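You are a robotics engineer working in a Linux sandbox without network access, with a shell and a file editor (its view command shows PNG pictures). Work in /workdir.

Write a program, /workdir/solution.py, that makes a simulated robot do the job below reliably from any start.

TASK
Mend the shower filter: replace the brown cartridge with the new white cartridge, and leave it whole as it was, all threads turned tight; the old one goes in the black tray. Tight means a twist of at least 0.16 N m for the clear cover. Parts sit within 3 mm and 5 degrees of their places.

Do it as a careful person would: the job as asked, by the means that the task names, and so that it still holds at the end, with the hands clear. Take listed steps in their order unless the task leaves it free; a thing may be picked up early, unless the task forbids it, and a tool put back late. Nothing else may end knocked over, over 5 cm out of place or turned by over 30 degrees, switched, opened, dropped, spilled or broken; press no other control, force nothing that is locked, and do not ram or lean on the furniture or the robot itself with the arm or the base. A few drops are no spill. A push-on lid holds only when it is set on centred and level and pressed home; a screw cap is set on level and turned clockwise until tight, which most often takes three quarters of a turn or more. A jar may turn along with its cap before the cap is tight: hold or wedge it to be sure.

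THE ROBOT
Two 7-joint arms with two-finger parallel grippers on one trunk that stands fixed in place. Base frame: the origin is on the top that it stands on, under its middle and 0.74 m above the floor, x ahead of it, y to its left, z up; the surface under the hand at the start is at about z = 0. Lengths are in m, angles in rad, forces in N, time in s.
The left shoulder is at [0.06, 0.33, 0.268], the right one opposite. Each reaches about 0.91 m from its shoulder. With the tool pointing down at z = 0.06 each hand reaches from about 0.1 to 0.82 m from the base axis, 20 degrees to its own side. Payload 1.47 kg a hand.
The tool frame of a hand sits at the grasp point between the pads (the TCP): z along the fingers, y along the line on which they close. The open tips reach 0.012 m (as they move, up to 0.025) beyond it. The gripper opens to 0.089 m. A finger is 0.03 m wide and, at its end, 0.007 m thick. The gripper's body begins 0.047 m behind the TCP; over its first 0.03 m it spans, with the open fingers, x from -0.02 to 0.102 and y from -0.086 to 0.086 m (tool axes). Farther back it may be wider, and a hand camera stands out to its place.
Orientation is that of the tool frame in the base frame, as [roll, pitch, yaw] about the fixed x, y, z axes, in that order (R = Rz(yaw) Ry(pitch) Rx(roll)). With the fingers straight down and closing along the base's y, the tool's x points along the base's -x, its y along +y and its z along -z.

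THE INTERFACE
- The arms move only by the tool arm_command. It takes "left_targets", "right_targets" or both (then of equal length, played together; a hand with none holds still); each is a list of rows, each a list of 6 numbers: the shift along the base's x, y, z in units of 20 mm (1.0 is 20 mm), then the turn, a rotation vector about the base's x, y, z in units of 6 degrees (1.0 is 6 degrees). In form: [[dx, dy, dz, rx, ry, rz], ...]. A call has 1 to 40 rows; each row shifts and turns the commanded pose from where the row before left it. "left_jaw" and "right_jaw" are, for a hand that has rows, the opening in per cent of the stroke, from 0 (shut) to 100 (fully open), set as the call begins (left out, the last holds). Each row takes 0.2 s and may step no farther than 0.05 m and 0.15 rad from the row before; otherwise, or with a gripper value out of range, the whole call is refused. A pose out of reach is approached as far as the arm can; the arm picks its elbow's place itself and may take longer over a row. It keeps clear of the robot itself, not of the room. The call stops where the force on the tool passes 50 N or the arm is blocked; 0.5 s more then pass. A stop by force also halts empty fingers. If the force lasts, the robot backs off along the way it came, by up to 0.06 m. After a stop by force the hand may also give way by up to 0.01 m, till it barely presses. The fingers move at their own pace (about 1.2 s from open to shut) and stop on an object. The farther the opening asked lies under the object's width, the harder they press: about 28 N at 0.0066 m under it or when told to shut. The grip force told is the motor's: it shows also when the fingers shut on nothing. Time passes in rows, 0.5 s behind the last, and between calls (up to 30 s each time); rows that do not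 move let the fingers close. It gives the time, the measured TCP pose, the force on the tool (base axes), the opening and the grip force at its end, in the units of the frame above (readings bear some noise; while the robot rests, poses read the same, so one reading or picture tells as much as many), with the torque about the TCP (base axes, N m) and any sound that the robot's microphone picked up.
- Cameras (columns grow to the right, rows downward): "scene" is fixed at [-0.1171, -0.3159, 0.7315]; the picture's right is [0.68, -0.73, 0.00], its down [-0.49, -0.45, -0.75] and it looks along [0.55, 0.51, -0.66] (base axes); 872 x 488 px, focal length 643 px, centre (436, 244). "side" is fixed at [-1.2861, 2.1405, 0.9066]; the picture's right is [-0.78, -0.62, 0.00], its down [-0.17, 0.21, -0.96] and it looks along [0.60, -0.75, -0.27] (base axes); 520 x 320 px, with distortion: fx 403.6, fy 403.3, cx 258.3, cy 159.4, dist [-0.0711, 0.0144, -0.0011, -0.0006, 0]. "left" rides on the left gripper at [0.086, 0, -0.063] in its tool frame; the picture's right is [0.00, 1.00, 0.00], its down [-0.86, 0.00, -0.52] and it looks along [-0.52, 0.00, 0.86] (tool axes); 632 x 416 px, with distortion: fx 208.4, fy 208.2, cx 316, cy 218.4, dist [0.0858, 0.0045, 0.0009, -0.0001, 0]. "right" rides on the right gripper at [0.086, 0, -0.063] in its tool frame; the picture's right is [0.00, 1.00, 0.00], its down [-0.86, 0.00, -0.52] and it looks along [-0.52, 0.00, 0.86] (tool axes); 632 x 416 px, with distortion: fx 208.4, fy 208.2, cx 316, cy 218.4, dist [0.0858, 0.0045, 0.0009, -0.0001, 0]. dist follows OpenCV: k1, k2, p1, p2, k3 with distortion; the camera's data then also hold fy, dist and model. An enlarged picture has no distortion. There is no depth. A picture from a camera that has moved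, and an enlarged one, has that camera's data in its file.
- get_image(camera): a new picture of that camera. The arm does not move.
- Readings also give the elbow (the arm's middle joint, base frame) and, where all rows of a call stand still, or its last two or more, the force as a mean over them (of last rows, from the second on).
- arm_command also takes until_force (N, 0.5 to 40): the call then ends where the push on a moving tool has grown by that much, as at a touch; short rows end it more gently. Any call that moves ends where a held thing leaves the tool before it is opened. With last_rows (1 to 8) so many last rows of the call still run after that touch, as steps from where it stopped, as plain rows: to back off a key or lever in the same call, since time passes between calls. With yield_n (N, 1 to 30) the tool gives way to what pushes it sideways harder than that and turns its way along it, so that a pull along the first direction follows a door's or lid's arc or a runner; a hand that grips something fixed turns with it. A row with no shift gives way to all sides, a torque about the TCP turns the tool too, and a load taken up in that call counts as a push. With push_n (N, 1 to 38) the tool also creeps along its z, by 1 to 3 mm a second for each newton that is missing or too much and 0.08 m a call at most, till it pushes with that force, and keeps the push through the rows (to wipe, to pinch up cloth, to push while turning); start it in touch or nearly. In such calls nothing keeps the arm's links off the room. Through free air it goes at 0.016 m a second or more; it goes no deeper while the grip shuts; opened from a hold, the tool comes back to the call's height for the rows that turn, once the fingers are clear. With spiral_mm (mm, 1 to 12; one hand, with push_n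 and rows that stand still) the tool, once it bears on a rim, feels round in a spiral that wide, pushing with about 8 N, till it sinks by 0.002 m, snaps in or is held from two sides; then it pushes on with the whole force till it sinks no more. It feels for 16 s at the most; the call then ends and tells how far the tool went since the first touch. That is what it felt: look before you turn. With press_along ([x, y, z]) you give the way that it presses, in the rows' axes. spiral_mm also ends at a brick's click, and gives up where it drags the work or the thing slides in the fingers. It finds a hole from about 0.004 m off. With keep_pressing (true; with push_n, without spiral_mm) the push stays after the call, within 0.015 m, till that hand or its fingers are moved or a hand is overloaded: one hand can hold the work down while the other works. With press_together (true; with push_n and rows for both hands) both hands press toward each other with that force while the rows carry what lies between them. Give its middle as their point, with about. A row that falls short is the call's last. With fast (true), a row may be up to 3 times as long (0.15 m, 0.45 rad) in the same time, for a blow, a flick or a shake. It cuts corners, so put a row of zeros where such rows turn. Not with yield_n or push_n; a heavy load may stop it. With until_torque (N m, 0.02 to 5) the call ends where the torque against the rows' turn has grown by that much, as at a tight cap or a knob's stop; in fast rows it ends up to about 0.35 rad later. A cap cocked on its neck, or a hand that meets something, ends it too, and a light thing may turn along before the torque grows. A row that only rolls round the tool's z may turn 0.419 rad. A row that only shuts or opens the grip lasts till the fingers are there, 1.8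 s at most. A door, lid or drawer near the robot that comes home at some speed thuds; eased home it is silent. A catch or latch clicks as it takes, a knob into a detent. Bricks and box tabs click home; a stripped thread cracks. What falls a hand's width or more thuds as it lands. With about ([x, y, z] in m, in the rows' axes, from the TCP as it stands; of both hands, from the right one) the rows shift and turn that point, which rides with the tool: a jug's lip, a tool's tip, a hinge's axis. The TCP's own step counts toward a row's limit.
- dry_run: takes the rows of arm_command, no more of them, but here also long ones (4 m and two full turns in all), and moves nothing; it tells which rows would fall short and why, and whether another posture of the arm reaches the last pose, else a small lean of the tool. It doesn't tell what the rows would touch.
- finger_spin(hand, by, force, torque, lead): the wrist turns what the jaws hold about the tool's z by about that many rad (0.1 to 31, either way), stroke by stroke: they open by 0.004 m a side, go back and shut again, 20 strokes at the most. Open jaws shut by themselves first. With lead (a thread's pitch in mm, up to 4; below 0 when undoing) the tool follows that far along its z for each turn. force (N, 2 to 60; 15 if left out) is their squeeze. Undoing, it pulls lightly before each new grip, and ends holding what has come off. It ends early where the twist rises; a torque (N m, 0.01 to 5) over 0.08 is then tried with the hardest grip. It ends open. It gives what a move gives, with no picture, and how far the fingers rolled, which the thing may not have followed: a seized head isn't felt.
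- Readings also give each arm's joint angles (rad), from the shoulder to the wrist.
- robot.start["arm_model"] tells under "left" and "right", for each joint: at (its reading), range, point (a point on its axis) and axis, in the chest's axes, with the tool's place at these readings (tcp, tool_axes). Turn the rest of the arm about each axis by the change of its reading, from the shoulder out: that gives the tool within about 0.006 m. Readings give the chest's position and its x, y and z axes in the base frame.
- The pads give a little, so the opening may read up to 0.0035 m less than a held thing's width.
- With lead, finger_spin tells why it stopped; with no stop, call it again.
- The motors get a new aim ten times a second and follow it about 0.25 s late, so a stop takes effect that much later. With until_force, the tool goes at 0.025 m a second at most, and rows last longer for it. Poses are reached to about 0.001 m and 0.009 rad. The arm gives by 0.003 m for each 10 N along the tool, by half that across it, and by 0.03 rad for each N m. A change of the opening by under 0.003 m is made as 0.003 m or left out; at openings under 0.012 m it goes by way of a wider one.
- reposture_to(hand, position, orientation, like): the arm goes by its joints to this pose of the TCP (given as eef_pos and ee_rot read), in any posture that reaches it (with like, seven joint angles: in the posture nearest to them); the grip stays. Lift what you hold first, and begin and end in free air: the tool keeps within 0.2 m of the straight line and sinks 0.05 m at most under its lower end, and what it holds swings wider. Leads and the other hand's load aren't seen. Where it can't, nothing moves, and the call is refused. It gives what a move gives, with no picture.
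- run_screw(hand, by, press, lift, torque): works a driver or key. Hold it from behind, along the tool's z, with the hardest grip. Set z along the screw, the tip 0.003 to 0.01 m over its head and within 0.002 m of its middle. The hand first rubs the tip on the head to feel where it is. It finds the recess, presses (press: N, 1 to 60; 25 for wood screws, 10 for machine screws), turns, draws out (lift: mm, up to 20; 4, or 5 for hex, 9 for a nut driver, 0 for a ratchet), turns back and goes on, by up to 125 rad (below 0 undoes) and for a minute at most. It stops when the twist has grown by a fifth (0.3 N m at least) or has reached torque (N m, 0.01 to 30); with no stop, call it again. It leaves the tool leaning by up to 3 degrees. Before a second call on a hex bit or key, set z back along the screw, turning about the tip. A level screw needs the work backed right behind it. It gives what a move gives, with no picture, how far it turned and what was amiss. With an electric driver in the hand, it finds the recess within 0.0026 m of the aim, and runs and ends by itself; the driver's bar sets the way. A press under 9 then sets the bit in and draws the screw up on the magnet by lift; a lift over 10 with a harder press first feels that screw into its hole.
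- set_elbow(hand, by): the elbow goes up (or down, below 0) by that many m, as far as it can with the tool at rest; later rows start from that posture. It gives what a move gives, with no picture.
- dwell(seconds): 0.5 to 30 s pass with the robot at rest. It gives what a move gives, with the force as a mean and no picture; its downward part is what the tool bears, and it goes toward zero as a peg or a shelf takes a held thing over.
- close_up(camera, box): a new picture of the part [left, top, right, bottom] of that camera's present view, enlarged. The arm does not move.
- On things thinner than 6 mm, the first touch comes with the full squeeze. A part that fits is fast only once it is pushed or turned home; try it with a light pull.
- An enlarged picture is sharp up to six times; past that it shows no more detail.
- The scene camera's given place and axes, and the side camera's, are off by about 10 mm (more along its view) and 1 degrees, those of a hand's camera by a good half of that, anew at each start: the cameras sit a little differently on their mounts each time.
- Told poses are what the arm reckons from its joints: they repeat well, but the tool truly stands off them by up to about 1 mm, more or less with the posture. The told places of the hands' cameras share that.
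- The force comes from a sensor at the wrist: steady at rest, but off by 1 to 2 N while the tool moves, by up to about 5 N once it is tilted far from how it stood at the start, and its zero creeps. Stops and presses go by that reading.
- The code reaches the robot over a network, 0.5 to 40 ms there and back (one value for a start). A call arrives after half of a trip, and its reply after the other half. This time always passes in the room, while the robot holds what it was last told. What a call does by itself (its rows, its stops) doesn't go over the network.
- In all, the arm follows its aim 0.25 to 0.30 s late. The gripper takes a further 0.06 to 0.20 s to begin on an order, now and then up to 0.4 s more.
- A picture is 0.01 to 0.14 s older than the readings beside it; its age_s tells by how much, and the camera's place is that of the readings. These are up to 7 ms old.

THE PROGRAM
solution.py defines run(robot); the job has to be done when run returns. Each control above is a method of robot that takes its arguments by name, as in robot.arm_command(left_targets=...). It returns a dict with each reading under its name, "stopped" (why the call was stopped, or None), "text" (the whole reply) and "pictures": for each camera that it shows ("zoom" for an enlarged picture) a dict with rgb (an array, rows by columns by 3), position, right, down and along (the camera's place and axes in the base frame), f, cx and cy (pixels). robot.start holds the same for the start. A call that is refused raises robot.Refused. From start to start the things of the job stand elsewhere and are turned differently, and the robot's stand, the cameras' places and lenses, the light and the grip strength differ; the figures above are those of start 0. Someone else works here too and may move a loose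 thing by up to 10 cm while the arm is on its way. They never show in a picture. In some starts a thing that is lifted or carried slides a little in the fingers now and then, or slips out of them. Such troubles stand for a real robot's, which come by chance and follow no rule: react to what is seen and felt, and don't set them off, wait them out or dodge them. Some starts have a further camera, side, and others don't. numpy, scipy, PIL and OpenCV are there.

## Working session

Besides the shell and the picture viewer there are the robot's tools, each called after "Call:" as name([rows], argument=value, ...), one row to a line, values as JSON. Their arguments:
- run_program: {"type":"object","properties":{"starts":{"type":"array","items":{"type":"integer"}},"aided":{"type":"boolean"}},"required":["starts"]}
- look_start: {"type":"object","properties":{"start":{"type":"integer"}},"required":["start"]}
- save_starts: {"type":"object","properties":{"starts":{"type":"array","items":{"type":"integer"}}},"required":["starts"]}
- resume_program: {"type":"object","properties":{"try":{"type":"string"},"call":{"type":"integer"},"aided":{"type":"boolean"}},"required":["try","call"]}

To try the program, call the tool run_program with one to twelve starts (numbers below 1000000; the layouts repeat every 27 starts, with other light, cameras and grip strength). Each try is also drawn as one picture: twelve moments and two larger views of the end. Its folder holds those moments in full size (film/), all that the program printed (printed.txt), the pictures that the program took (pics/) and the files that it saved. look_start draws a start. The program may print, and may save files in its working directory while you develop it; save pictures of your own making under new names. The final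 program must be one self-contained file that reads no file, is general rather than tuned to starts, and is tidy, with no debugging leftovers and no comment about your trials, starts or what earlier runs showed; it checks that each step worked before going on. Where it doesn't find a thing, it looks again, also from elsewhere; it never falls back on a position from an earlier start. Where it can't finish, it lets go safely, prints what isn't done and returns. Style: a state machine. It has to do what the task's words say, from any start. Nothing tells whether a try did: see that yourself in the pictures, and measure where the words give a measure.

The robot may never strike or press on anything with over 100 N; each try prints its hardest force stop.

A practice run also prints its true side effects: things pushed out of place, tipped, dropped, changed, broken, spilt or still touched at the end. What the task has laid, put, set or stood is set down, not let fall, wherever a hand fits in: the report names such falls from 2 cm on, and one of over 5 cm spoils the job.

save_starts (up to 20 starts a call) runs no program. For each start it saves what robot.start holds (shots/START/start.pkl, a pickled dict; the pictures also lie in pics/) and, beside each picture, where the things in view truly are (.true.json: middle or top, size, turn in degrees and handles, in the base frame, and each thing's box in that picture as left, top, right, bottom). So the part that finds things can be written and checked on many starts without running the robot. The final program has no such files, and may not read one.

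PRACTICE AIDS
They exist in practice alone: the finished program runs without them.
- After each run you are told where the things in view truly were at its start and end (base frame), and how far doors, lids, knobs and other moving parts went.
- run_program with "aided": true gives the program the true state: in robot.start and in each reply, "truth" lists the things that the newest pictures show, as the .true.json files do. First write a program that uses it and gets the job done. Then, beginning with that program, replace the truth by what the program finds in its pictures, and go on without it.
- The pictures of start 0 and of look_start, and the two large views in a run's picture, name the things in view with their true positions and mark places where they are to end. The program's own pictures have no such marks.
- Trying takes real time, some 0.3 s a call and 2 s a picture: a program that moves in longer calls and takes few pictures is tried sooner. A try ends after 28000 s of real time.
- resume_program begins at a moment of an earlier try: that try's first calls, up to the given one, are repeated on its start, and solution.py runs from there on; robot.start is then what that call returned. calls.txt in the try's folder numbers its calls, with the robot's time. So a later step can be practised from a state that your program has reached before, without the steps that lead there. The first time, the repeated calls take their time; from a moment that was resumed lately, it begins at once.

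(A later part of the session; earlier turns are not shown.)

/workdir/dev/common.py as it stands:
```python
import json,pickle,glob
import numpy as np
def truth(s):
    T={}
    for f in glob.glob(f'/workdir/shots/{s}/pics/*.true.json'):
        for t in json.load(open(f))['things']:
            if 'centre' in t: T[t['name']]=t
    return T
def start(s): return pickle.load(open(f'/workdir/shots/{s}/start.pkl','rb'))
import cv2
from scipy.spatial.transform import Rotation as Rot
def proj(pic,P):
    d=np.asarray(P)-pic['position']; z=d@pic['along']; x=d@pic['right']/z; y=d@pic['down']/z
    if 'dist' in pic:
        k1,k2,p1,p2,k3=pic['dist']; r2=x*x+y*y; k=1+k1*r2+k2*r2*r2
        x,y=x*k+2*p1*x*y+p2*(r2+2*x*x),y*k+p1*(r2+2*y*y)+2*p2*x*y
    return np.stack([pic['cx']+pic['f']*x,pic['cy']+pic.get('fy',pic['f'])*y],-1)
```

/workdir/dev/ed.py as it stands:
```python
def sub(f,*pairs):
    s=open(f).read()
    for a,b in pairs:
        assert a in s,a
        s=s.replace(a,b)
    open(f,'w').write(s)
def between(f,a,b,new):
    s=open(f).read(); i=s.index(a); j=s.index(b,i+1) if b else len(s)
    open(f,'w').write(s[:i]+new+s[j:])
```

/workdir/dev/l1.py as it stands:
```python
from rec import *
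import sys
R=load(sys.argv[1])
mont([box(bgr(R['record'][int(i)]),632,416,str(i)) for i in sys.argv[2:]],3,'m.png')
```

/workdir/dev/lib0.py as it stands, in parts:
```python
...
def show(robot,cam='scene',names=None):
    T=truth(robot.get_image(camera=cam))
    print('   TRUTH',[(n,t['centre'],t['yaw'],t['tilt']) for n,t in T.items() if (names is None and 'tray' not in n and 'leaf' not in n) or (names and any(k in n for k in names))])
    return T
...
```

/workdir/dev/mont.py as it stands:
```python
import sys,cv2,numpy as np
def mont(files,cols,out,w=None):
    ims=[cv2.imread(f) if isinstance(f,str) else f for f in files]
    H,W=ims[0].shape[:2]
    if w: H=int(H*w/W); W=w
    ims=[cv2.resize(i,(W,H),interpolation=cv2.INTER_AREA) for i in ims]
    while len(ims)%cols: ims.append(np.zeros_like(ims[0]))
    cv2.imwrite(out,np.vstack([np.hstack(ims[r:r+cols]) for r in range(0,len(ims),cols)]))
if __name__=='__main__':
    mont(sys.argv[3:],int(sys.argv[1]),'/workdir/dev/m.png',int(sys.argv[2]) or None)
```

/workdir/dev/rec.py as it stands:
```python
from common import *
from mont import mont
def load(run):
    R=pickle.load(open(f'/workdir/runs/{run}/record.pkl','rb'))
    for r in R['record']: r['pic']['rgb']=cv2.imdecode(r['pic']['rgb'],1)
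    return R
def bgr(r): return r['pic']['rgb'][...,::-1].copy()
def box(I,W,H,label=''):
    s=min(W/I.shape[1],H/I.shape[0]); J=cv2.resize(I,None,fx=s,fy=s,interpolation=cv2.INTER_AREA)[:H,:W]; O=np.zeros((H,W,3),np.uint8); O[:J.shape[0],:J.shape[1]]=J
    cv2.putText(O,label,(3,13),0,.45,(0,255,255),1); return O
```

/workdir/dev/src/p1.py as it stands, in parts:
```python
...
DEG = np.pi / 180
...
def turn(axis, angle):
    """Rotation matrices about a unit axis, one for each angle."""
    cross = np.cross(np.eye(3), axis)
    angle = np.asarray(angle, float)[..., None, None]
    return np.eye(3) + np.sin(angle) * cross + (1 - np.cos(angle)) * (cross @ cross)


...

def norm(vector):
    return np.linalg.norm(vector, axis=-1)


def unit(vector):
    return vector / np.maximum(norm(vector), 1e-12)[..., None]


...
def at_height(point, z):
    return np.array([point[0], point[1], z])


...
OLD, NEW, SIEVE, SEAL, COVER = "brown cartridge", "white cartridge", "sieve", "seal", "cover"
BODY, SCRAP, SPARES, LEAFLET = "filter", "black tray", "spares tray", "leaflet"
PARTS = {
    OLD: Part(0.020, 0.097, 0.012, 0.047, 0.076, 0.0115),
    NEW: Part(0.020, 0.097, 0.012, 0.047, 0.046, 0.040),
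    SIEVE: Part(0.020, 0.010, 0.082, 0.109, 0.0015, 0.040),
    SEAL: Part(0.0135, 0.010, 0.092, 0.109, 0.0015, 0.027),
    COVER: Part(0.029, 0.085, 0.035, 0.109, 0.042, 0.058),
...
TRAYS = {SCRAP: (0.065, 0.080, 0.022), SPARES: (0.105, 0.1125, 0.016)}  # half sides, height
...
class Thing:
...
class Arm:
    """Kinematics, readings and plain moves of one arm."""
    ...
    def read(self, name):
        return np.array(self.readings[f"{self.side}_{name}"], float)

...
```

View /workdir/dev/m.png

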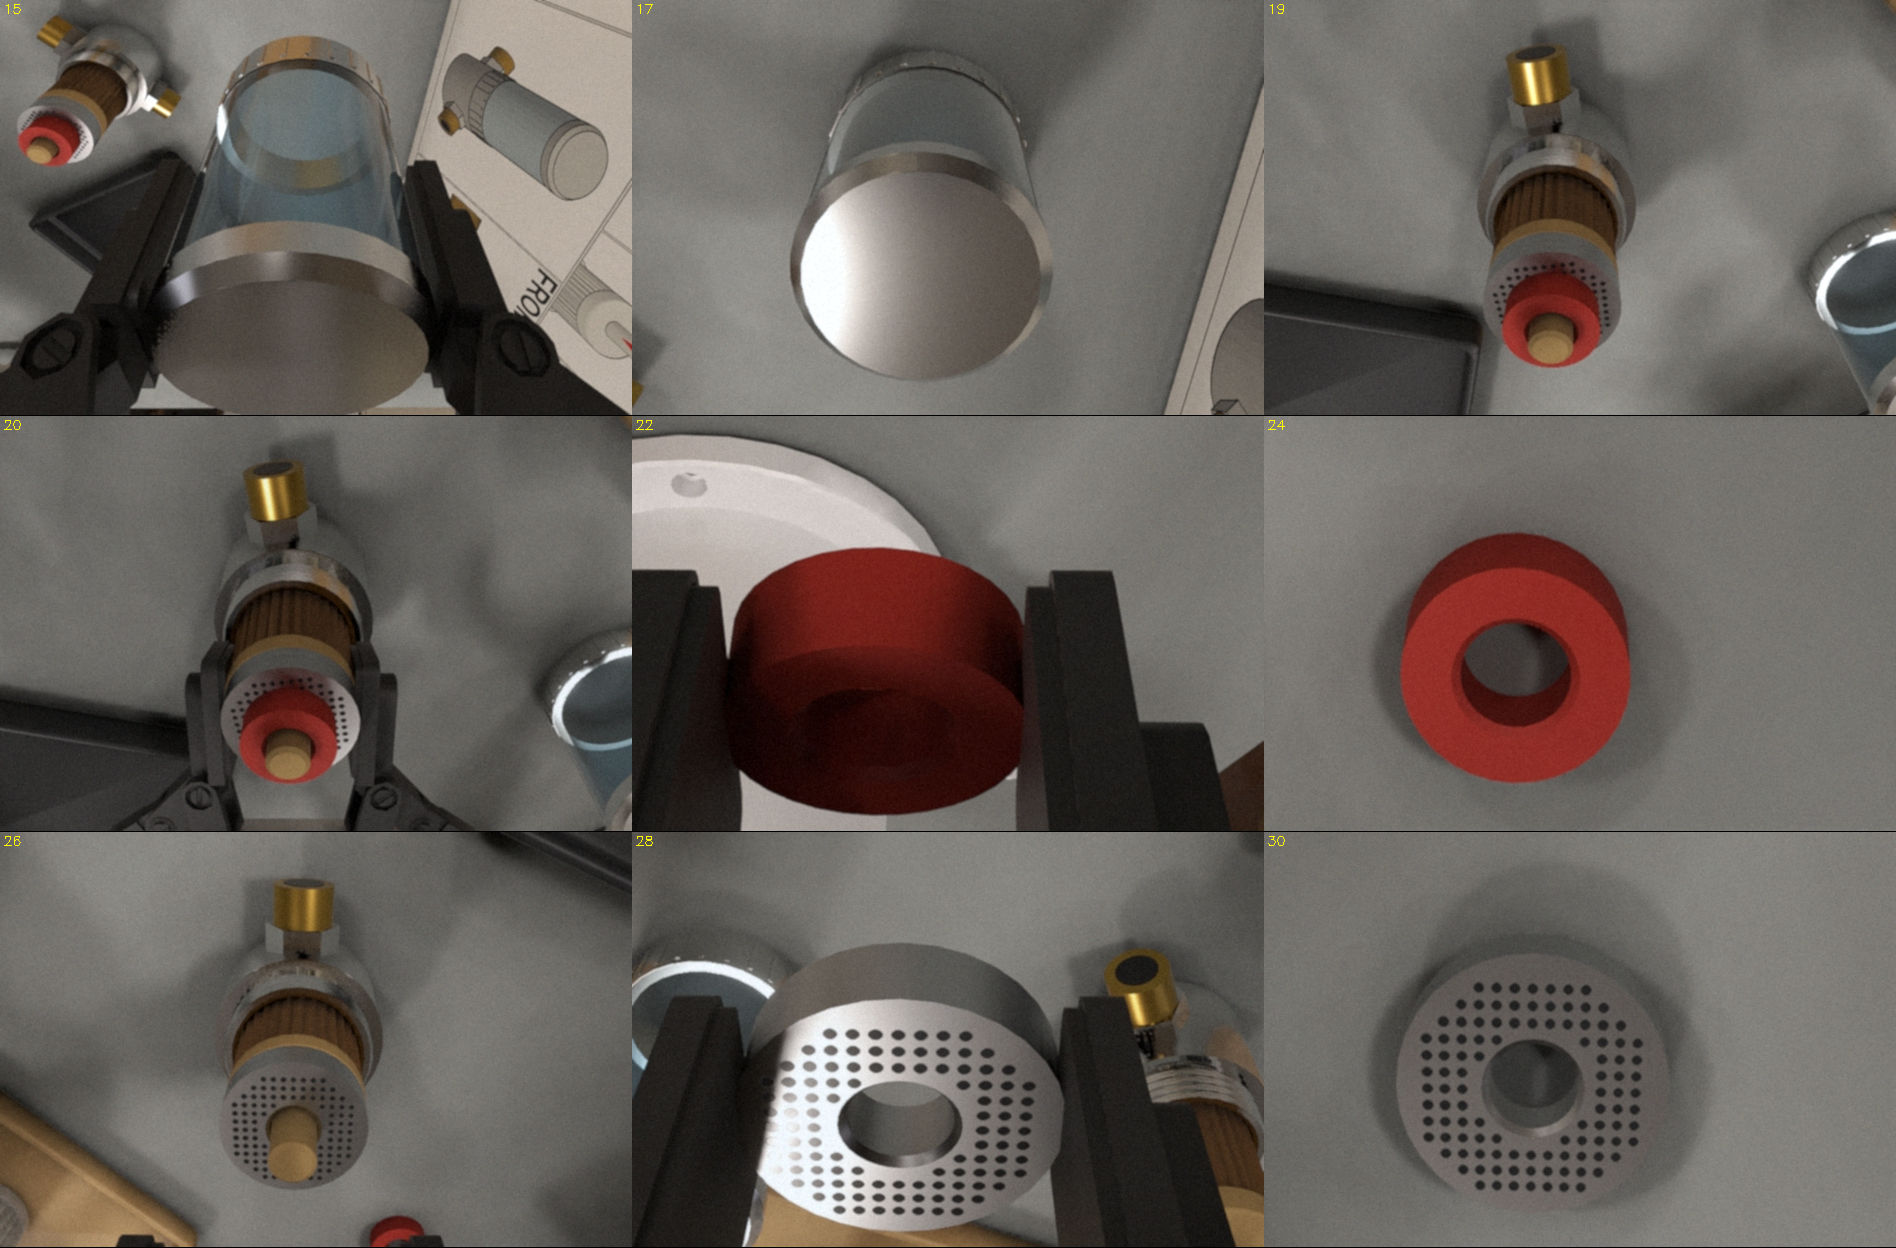

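```bash
cd /workdir/dev; python3 l1.py 017_start22 32 33 36 38 40 42 43 46 50
```

```text
(no output)
```

View /workdir/dev/m.png

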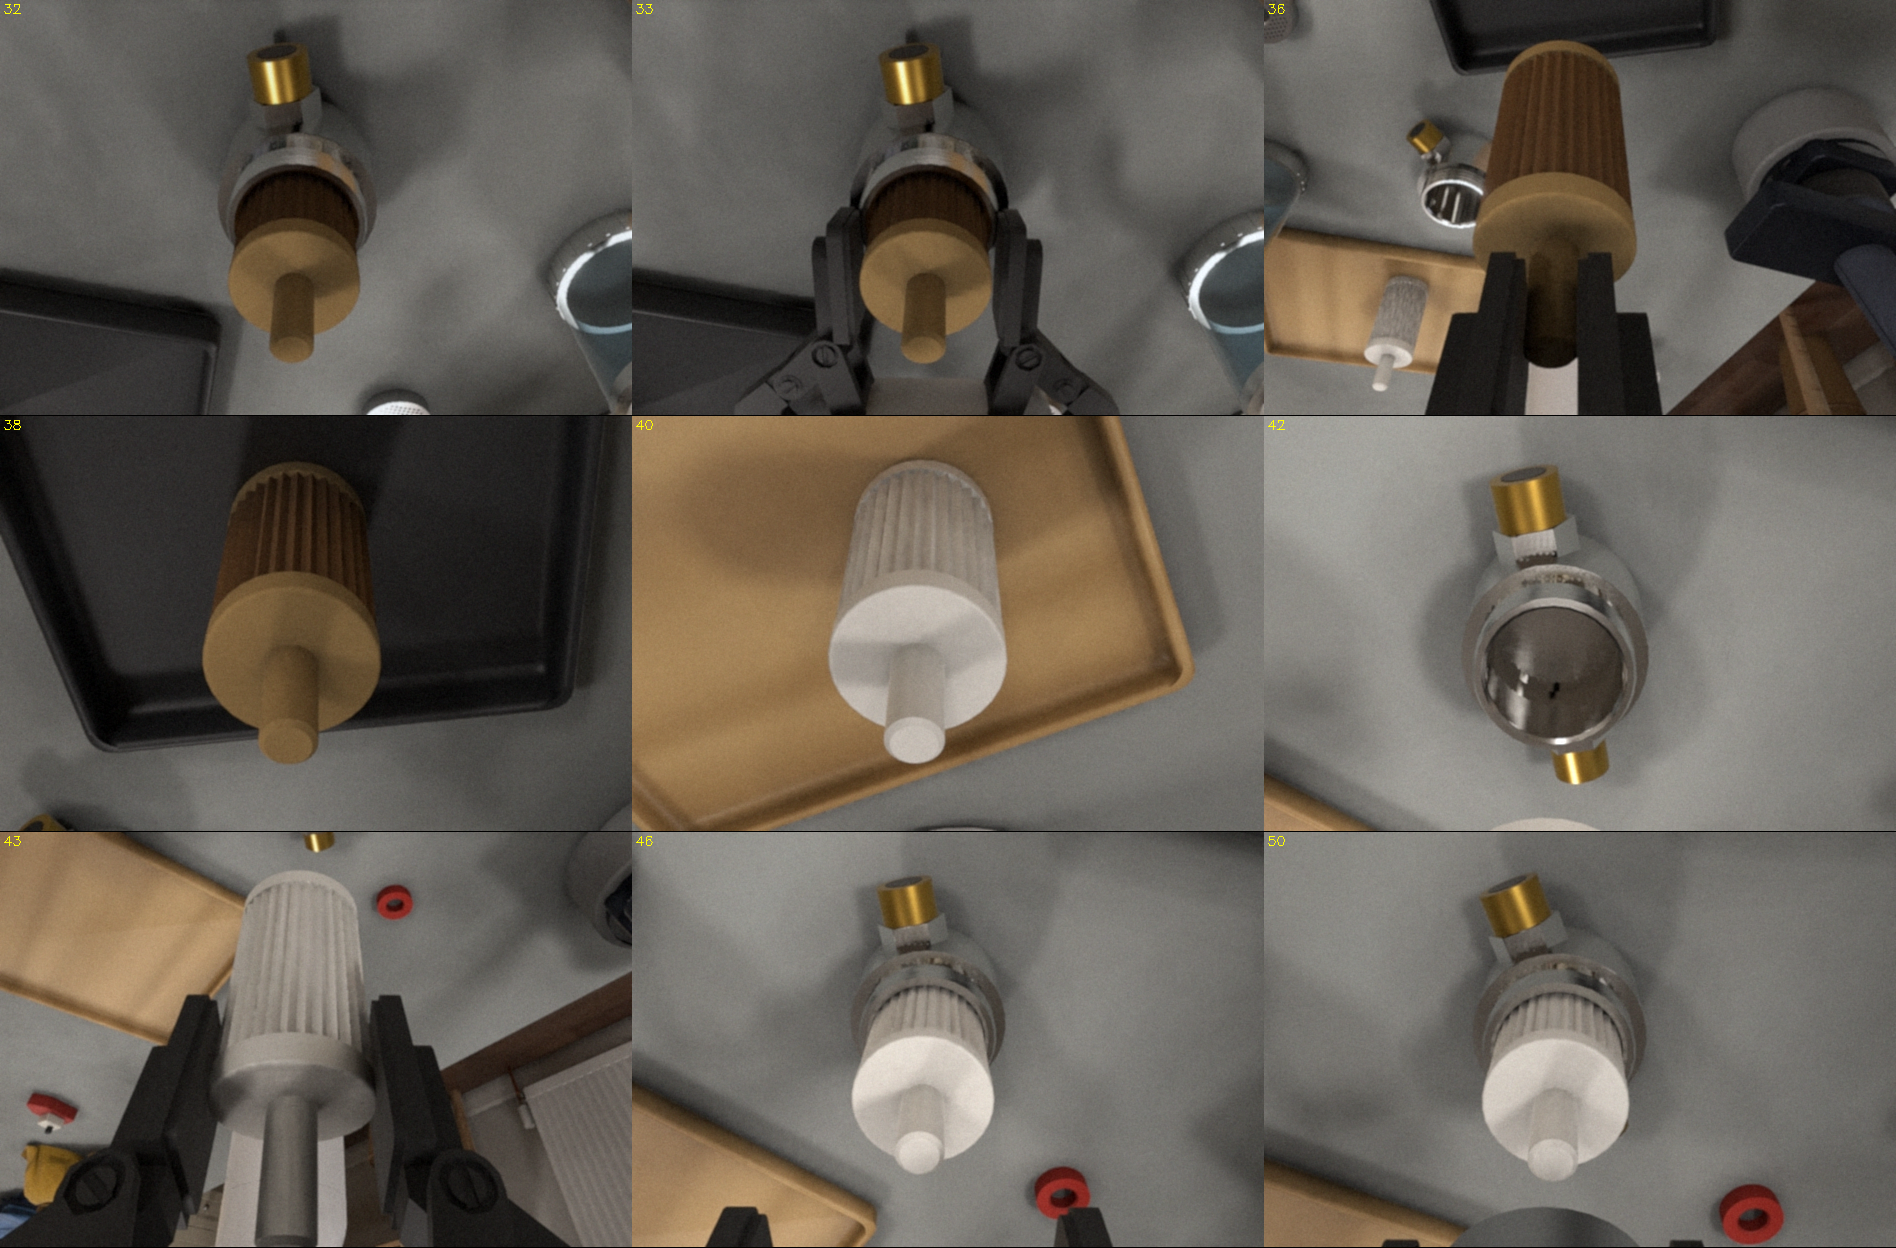

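```bash
cd /workdir/dev; cat > src/p2a.py <<'E'


# ------------------------------------------------------------------ shapes

# Looks against the table's grey: log of red/green, blue/green and brightness; then their spreads.
TINTS = {
    "brass": (0.35, -1.2, 0.0, 0.2, 0.5, 0.9), "wood": (0.27, -0.55, 0.1, 0.1, 0.2, 0.6),
    "tan": (0.32, -0.7, -0.2, 0.12, 0.25, 0.6), "brown": (0.55, -0.9, -0.8, 0.18, 0.4, 0.6),
    "red": (1.3, -0.1, -0.5, 0.4, 0.3, 0.8), "black": (0.0, 0.05, -1.2, 0.2, 0.2, 0.45),
    "white": (0.04, -0.03, 0.4, 0.07, 0.1, 0.3), "steel": (0.04, 0.0, 0.1, 0.1, 0.12, 0.7),
    "glass": (-0.1, 0.08, -0.1, 0.08, 0.1, 0.6), "grey": (0.0, 0.0, 0.0, 0.08, 0.1, 0.45),
}
# Turned parts in mm: walls (radius, from, to), rims (radius, height) and rings of a tint.
CARTRIDGE = ([(20, 0, 4), (19.3, 4, 65), (20, 65, 70), (5.9, 70, 95.5)],
             [(20, 0), (20, 65), (20, 70), (5.9, 95.5), (4.8, 97)])
TURNED = {
    OLD: (*CARTRIDGE, [(19.3, 20, "brown"), (19.3, 50, "brown"), (14, 70, "tan"), (10, 0, "tan")]),
    NEW: (*CARTRIDGE, [(19.3, 35, "steel"), (14, 70, "white"), (10, 0, "white")]),
    SIEVE: ([(20, 0, 10)], [(20, 0), (20, 10), (7.5, 10)], [(13, 10, "steel")]),
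    SEAL: ([(13.5, 0, 10)], [(13.5, 0), (13.5, 10), (7, 10)], [(10.5, 10, "red"), (13.5, 5, "red")]),
    COVER: ([(29, 0, 12), (28, 12, 75), (29, 75, 82)], [(29, 0), (28.5, 12), (29, 75), (29, 82), (26, 85)],
            [(28, 40, "glass"), (15, 85, "steel")]),
    BODY: ([(29, 0, 35), (24.5, 35, 46)], [(29, 0), (29, 35), (24.5, 35), (24, 47), (21.5, 47)], []),
}
PORT = ([(10.5, 37, 49)], [(10.5, 37), (10.5, 49), (7, 49)], [(10.5, 40, "brass"), (10.5, 46, "brass")])
PORT_HEIGHT = 0.0175


class Shape:
    """What shows of things: points of edges with their direction, spots of a tint, and round walls."""

    def __init__(self, things, step):
        self.step, self.edges, self.spots, self.walls = step, [], [], []
        for thing in things:
            if thing.kind in TURNED:
                self.add_turned(thing.foot, thing.axes, *TURNED[thing.kind])
            if thing.kind == BODY:
                for side in (-1, 1):
                    self.add_turned(thing.foot + thing.axes[:, 2] * PORT_HEIGHT,
                                    thing.axes @ turn(Y, side * np.pi / 2), *PORT)
        self.edges, self.spots = np.vstack(self.edges), np.vstack(self.spots)

    def add_turned(self, foot, axes, walls, rims, rings):
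        def circle(radius, height, step):
            count = max(6, int(2 * np.pi * radius / 1000 / step))
            out = turn(Z, np.arange(count) * 2 * np.pi / count) @ X @ axes.T
            return foot + (radius * out + height * axes[:, 2]) / 1000, np.cross(axes[:, 2], out)

        self.walls += [(foot + axes[:, 2] * a / 1000, axes[:, 2], (b - a) / 1000, r / 1000) for r, a, b in walls]
        self.edges += [np.hstack(circle(*rim, self.step)) for rim in rims]
        for radius, height, tint in rings:
            self.spots += [np.r_[point, TINTS[tint]] for point in circle(radius, height, 0.011)[0]]

    def outline(self, eye):
        """Points and directions of all edges, with the walls' flanks, for each place of the eye."""
        found = [np.broadcast_to(self.edges, eye.shape[:-1] + self.edges.shape)]
        for base, axis, length, radius in self.walls:
            out = eye - base - ((eye - base) @ axis)[..., None] * axis
            cosine = np.minimum(radius / norm(out), 1)[..., None]
            count = int(length / self.step + 0.3)
            for side in (-1, 1):
                flank = base + radius * (cosine * unit(out) + side * np.sqrt(1 - cosine ** 2) * np.cross(axis, unit(out)))
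                points = flank[..., None, :] + np.outer((np.arange(count) + 0.5) * length / max(count, 1), axis)
                found.append(np.concatenate([points, np.broadcast_to(axis, points.shape)], -1))
        found = np.concatenate(found, -2)
        return found[..., :3], found[..., 3:]

    def shows(self, points, eye):
        """Whether no wall stands between each point and the eye."""
        ray = eye[..., None, :] - points
        free = np.ones(ray.shape[:-1], bool)
        for base, axis, length, radius in self.walls:
            start = points - base
            height, climb = start @ axis, ray @ axis + 1e-9
            a = dot(ray, ray) - climb ** 2 + 1e-12
            b = (dot(start, ray) - height * climb) / a
            c = (dot(start, start) - height ** 2 - (radius - 0.0002) ** 2) / a
            half = np.sqrt(np.maximum(b * b - c, 0))
            middle, span = (length / 2 - height) / climb, (length / 2 - 0.0001) / np.abs(climb)
            free &= np.maximum(np.maximum(-b - half, middle - span), 0) >= np.minimum(half - b, middle + span)
        return free


# ---------------------------------------------------------------- pictures

class View:
    """A picture of a hand camera."""

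    def __init__(self, arm, picture):
        self.arm, self.picture = arm, picture
        self.rgb = cv2.GaussianBlur(np.float32(picture["rgb"]), (0, 0), 1.0)
        self.focal = np.array([picture["f"], picture.get("fy", picture["f"])])
        self.centre = np.array([picture["cx"], picture["cy"]])
        self.dist = picture.get("dist", np.zeros(5))
        tone = np.sqrt(self.rgb + 10)
        self.slopes = [cv2.Sobel(tone, -1, *way, scale=1 / 8) for way in ((1, 0), (0, 1))]
        self.grain = np.median(norm(self.slopes[0][::3, ::3]))

    @property
    def pose(self):
        told = np.array([self.picture[name] for name in ("right", "down", "along")]).T
        return (self.picture["position"] + told @ self.arm.mount[:3],
                told @ Rotation.from_rotvec(self.arm.mount[3:]).as_matrix())

    def project(self, points):
        eye, axes = self.pose
        local = (points - eye) @ axes
        flat = np.clip(local[..., :2] / np.maximum(local[..., 2:], 1e-3), -3, 3)
        k1, k2, p1, p2, _ = self.dist
        r2, skew = dot(flat, flat)[..., None], np.array([p2, p1])
        return self.centre + self.focal * (flat * (1 + r2 * (k1 + k2 * r2) + 2 * (flat @ skew)[..., None]) + r2 * skew)

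    def sees(self, points, pixels):
        return ((pixels > 2) & (pixels < np.array(self.rgb.shape[1::-1]) - 3)).all(-1)

    def trace(self, shape):
        """Pixels of a shape's outline, their normals, and which of them show."""
        eye = self.pose[0]
        points, directions = shape.outline(eye)
        pixels = self.project(points)
        normals = unit(self.project(points + 1e-4 * directions) - pixels)[:, ::-1] * (1, -1)
        return pixels, normals, shape.shows(points, eye) & self.sees(points, pixels)

    def crossings(self, pixels, normals, offsets):
        """How clear an edge is at each offset along each normal, and where exactly it lies."""
        tangents = normals[:, ::-1] * (1, -1)
        line = np.float32(pixels[:, None] + offsets[:, None] * normals[:, None])
        dx, dy = (np.mean([cv2.remap(slope, line + np.float32(aside * tangents[:, None]), None, cv2.INTER_LINEAR)
                           for aside in (-2, 0, 2)], 0) for slope in self.slopes)
        across, along = (norm(dx * way[:, 0, None, None] + dy * way[:, 1, None, None]) for way in (normals, tangents))
        before, after = np.roll(across, 1, 1), np.roll(across, -1, 1)
        peak = (across > before) & (across >= after) & (across > 2 * along)
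        exact = offsets + peak * 0.5 * (after - before) / np.maximum(2 * across - before - after, 1e-9)
        return peak * across ** 3 / (across ** 3 + (3 * self.grain) ** 3), exact


def match(views, placed, spread, step=0.002):
    """Find the offsets for which the outline of placed(offsets) lies on edges; also tell how much of it does."""
    spread, random = np.array(spread, float), np.random.default_rng(0)
    best = np.zeros(len(spread))
    for stage in range(2):
        rates, seen = [], []
        shapes = [Shape(placed((best + nudge) * spread), step) for nudge in np.vstack([0 * best, 0.01 * np.eye(len(best))])]
        for view in views:
            pixels, normals, shown = view.trace(shapes[0])
            moved = [view.project(shape.outline(view.pose[0])[0]) for shape in shapes[1:]]
            rates.append(dot(moved - pixels, normals).T[shown] / 0.01)
            seen += [(view, pixels[shown], normals[shown])] * bool(shown.any())
        rates = np.vstack(rates)
        if len(rates) < 12:
            return best * spread, 0.0
        reach = 6 if stage else int(np.clip(2.5 * np.percentile(norm(rates), 90), 6, 120))
        offsets = np.arange(-reach, reach + 1.0)
        clear, exact = (np.vstack(found) for found in zip(*(view.crossings(*line, offsets) for view, *line in seen)))
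        if not stage:
            tries, width = best[None], 1.0
            while width * reach > 3:
                blur = max(width * reach / 14, 1.0)
                near = cv2.GaussianBlur(cv2.dilate(clear, np.ones((1, 2 * int(blur) + 1))), (0, 1), blur)
                tries = np.vstack([tries, random.choice(tries, 1500) + random.normal(0, width, (1500, len(best)))])
                columns = np.clip(np.rint(tries @ rates.T).astype(int) + reach, 0, 2 * reach)
                merit = near[np.arange(len(rates)), columns].mean(1) - 0.004 * dot(tries, tries)
                tries, width = tries[np.argsort(-merit)[:60]], width / 2.2
            best = tries[0]
        origin = best.copy() if stage else 0 * best
        for blur in (2.0, 1.5, 1.2, 1.0, 1.0):
            miss = exact - (rates @ (best - origin))[:, None]
            pull = clear * np.exp(-0.5 * (miss / blur) ** 2)
            total = pull.sum(1)
            weights = total / (total + 0.2)
            best = best + np.linalg.solve((rates.T * weights) @ rates + 4 * np.eye(len(best)),
                                          rates.T @ ((pull * miss).sum(1) / (total + 0.2)) - 4 * best)
    return best * spread, pull.max(1).mean()
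E
python3 - <<'E'
import sys; sys.path.insert(0,'/workdir/dev')
from ed import *
sub('/workdir/dev/src/p1.py',('''def norm(vector):
    return np.linalg.norm(vector, axis=-1)
''','''def dot(a, b):
    return np.einsum("...i,...i", a, b)


def norm(vector):
    return np.sqrt(dot(vector, vector))
'''))
E
cat > vis.py <<'E'
from rec import *
import types,os,time,sys
np.set_printoptions(precision=4,suppress=True,linewidth=200)
for f in ('p1','p2a','p2b'):
    if os.path.exists(f'/workdir/dev/src/{f}.py'): exec(compile(open(f'/workdir/dev/src/{f}.py').read(),f'/workdir/dev/src/{f}.py','exec'))
def tt(r,k):
    t=r['truth'][k]; c=np.array(t['centre'])
    if k in PARTS: return Thing(k,at_height(c,np.mean(t['foot_top_z'])-PARTS[k].height/2))
    return Thing(k,at_height(c,0),turn(Z,t['yaw']*DEG))
def arms(R):
    rd={}; rob=types.SimpleNamespace(start=R['start']); return {s:Arm(rob,s,rd) for s in('left','right')},rd
def draw(v,things,I=None,col=(0,255,0),k=1,step=0.002):
    I=v.picture['rgb'][...,::-1].copy() if I is None else I
    if k!=1 and I.shape[1]<700: I=cv2.resize(I,None,fx=k,fy=k,interpolation=cv2.INTER_CUBIC)
    px,n,sh=v.trace(Shape(things,step))[:3]
    for p in px[sh]: cv2.circle(I,tuple(int(x) for x in np.rint(((p+.5)*k-.5)*16)),14,col,-1,cv2.LINE_AA,4)
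    return I
def six(g,x):
    about=g[0].foot+g[0].axes[:,2]*0.03
    return [t.moved(x[:3],Rotation.from_rotvec(x[3:6]).as_matrix(),about) for t in g]
E
cat > v1.py <<'E'
from vis import *
R=load('017_start22'); A,rd=arms(R); out=[]
for i,names in [(5,[BODY,COVER]),(19,[BODY,OLD,SIEVE,SEAL]),(42,[BODY]),(40,[NEW]),(15,[COVER]),(30,[SIEVE])]:
    r=R['record'][i]; rd.update(r['readings']); v=View(A[r['side']],r['pic']); g=[tt(r,n) for n in names]
    t=time.time(); x,fit=match([v],lambda x:six(g,x),[.004,.004,.003,.01,.01,.02]); print(i,x,fit,v.grain,time.time()-t)
    out.append(draw(v,six(g,x),k=1.5)[:,160:790])
mont(out,3,'m.png')
E
python3 v1.py
```

```text
5 [-0.0021 -0.0066  0.0029 -0.0054 -0.0028 -0.0089] 0.47788199059686415 0.04725784 0.09304952621459961
19 [-0.0052 -0.0057  0.0029 -0.0094 -0.003  -0.0211] 0.6331586780673972 0.046248067 0.09933781623840332
42 [ 0.0036  0.0066  0.0021  0.006  -0.004   0.0049] 0.5035250952401817 0.039507404 0.04984879493713379
40 [ 0.0022  0.0064  0.0035 -0.003  -0.0031  0.0001] 0.588603761882726 0.043621402 0.03515148162841797
15 [-0.0058 -0.0039  0.002  -0.0067 -0.006   0.    ] 0.3787733168415626 0.06065266 0.04095339775085449
30 [ 0.0042  0.0046  0.0031  0.0041 -0.0005  0.    ] 0.7008763501315505 0.038518347 0.0204770565032959
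```

View /workdir/dev/m.png

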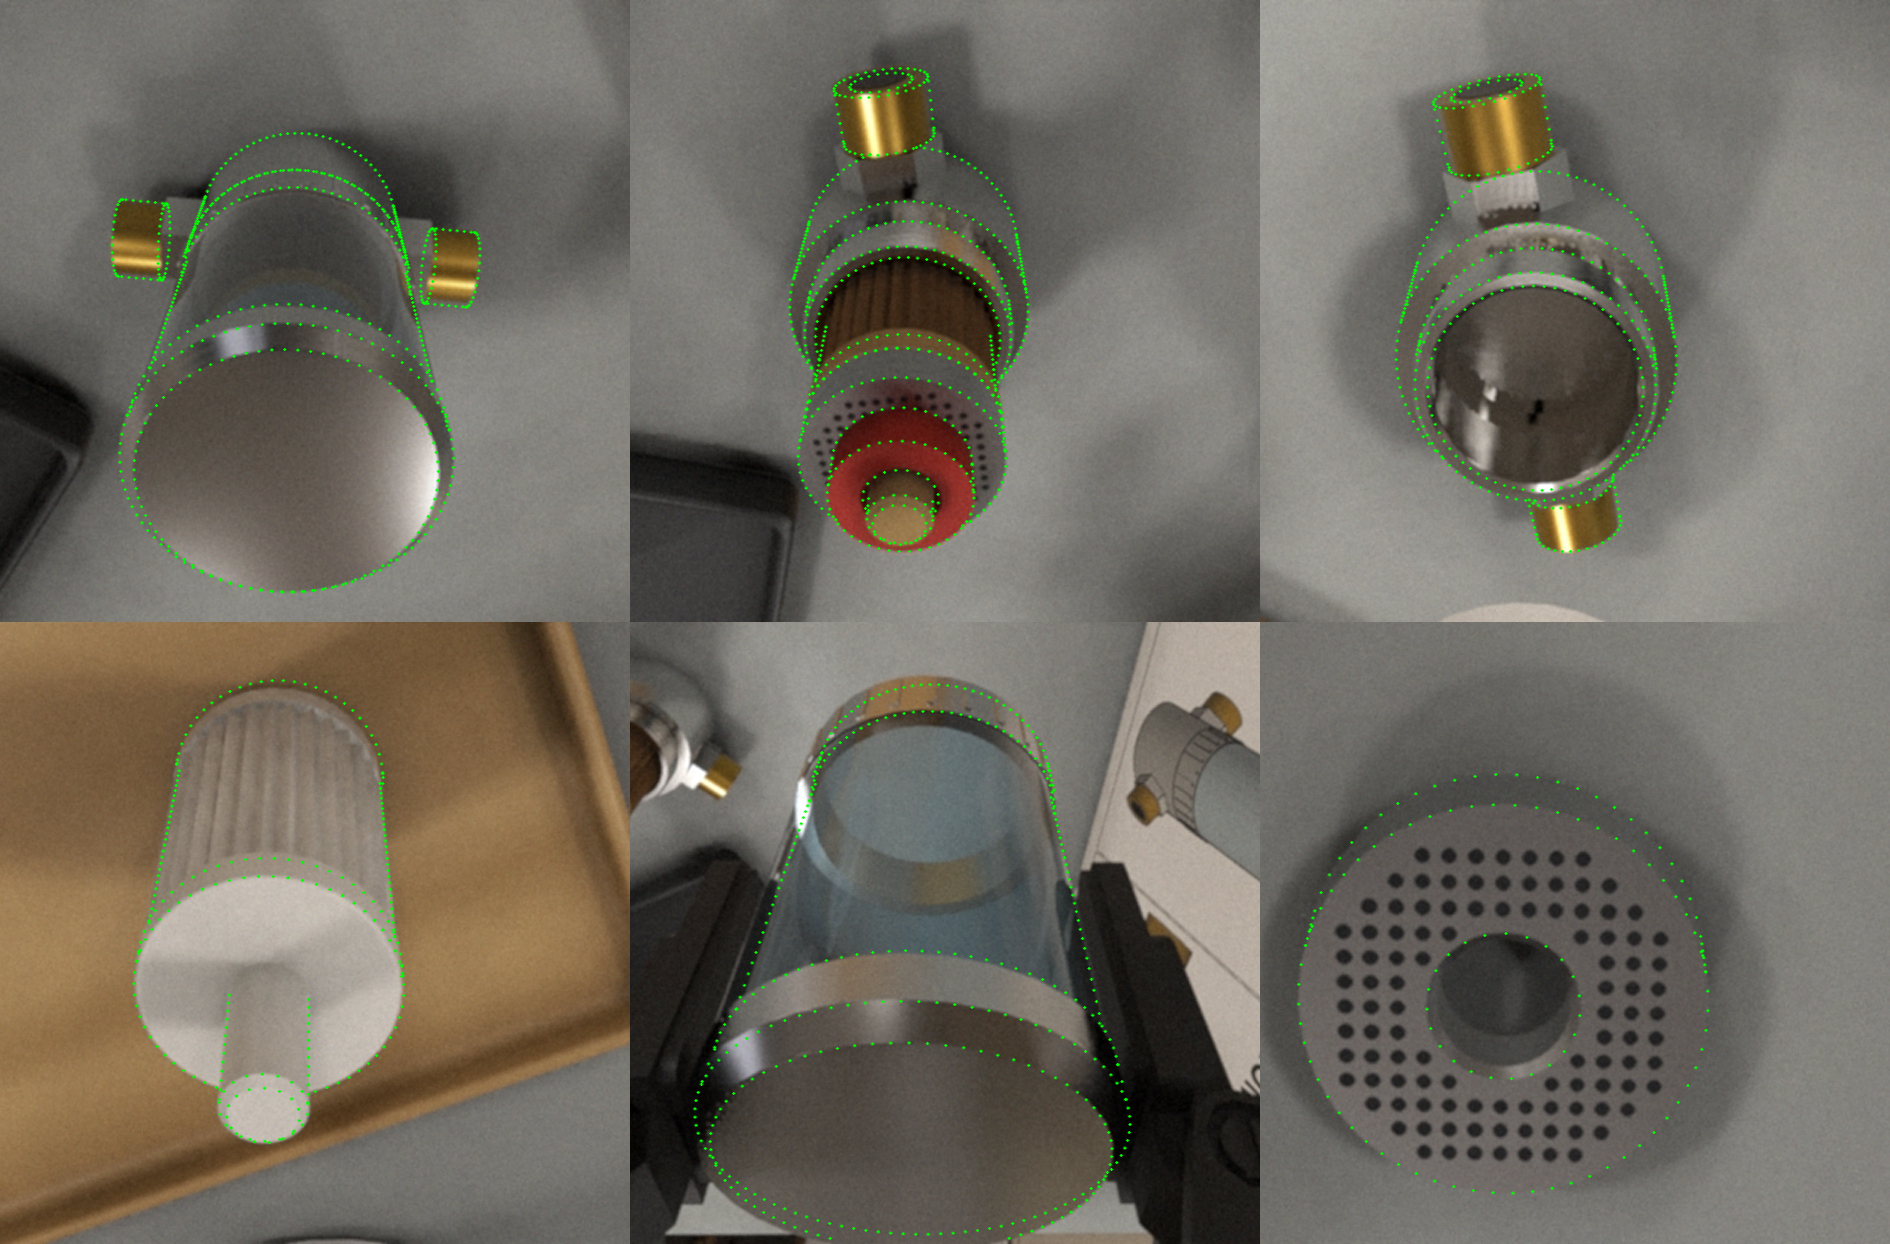

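```bash
cd /workdir/dev; cat >> vis.py <<'E'
RUNS=['015_start0','015_start3']+['017_start%d'%s for s in (3,5,10,13,19,22)]
def subject(r):
    """names of what a recorded zoom was aimed at"""
    if r['who'][-1]=='inspect': return [r['load'][0]]
    best=None
    for n,(f,a) in r['things'].items():
        if n in r['stack'] or n==LEAFLET: continue
        c=f+Z*(0.04 if n==BODY else PARTS[n].height/2 if n in PARTS else 0)
        d=np.linalg.norm(proj(r['pic'],c)-(316,208))
        if best is None or d<best[0]: best=(d,n)
    n=best[1]
    return [n] if n!=BODY else [BODY,COVER] if COVER in r['stack'] else [BODY]+r['stack']
E
cat > v2.py <<'E'
from vis import *
from scipy.optimize import least_squares
M={}
for run in RUNS:
    R=load(run); A,rd=arms(R); D={}
    for i,r in enumerate(R['record']):
        if not r['zoom']: continue
        names=subject(r)
        if names[0] in TRAYS or max(r['truth'][n]['tilt'] for n in names)>0 or (r['who'][-1]=='inspect' and names==[SEAL]): continue
        rd.update(r['readings']); v=View(A[r['side']],r['pic']); g=[tt(r,n) for n in names]
        x,fit=match([v],lambda x:six(g,x),[.004,.004,.004,.015,.015,.02])
        e,ax=v.pose
        if fit>.3: D.setdefault(r['side'],[]).append((ax,(g[0].foot+Z*.03-e)@ax,x,names))
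    for s,d in D.items():
        def res(m): return np.array([np.r_[(x[:3]+ax@(m[:3]+np.cross(m[3:],c)))/.0007,(x[3:5]+(ax@m[3:])[:2])/.006] for ax,c,x,n in d])
        m=least_squares(lambda m:res(m).ravel(),np.zeros(6),loss='soft_l1').x; M[run,s]=m
        print(run,s,len(d),m,np.median(np.abs(res(m)),0)*[.7,.7,.7,6,6])
pickle.dump(M,open('mounts.pkl','wb'))
E
python3 v2.py
```

```text
015_start0 left 30 [-0.0033  0.0055 -0.0002 -0.0015 -0.0091  0.0254] [0.4644 0.2508 0.3682 2.6861 4.0272]
015_start3 left 21 [-0.0015  0.0019  0.0092  0.0015 -0.0041  0.005 ] [0.551  1.298  0.2086 2.7432 1.9751]
017_start3 left 22 [-0.0019  0.0017  0.009   0.0007 -0.0006  0.0021] [0.4703 1.2797 0.2649 3.0242 1.8591]
017_start5 left 18 [-0.0048 -0.0019  0.0017 -0.0032 -0.0018  0.0117] [0.6331 1.0752 0.2291 3.2664 1.7285]
017_start10 right 35 [ 0.0031  0.0041  0.0008  0.0026  0.0051 -0.0025] [0.2724 0.3426 0.4067 1.7142 2.284 ]
017_start10 left 10 [-0.0002 -0.0028 -0.0052 -0.017  -0.0012  0.0097] [0.3898 0.2477 0.3184 2.1243 3.3069]
017_start13 left 38 [ 0.0016 -0.0017  0.0028  0.0056 -0.0045  0.0047] [0.3177 0.2397 0.1844 1.6359 1.999 ]
017_start19 left 33 [ 0.0009  0.0012  0.0027 -0.0012  0.0086  0.0058] [0.4987 0.1468 0.2957 2.0656 1.9456]
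017_start22 left 37 [ 0.0065 -0.0016  0.0016  0.0075  0.      0.0073] [0.4943 0.5117 0.3555 2.8091 2.9185]
```

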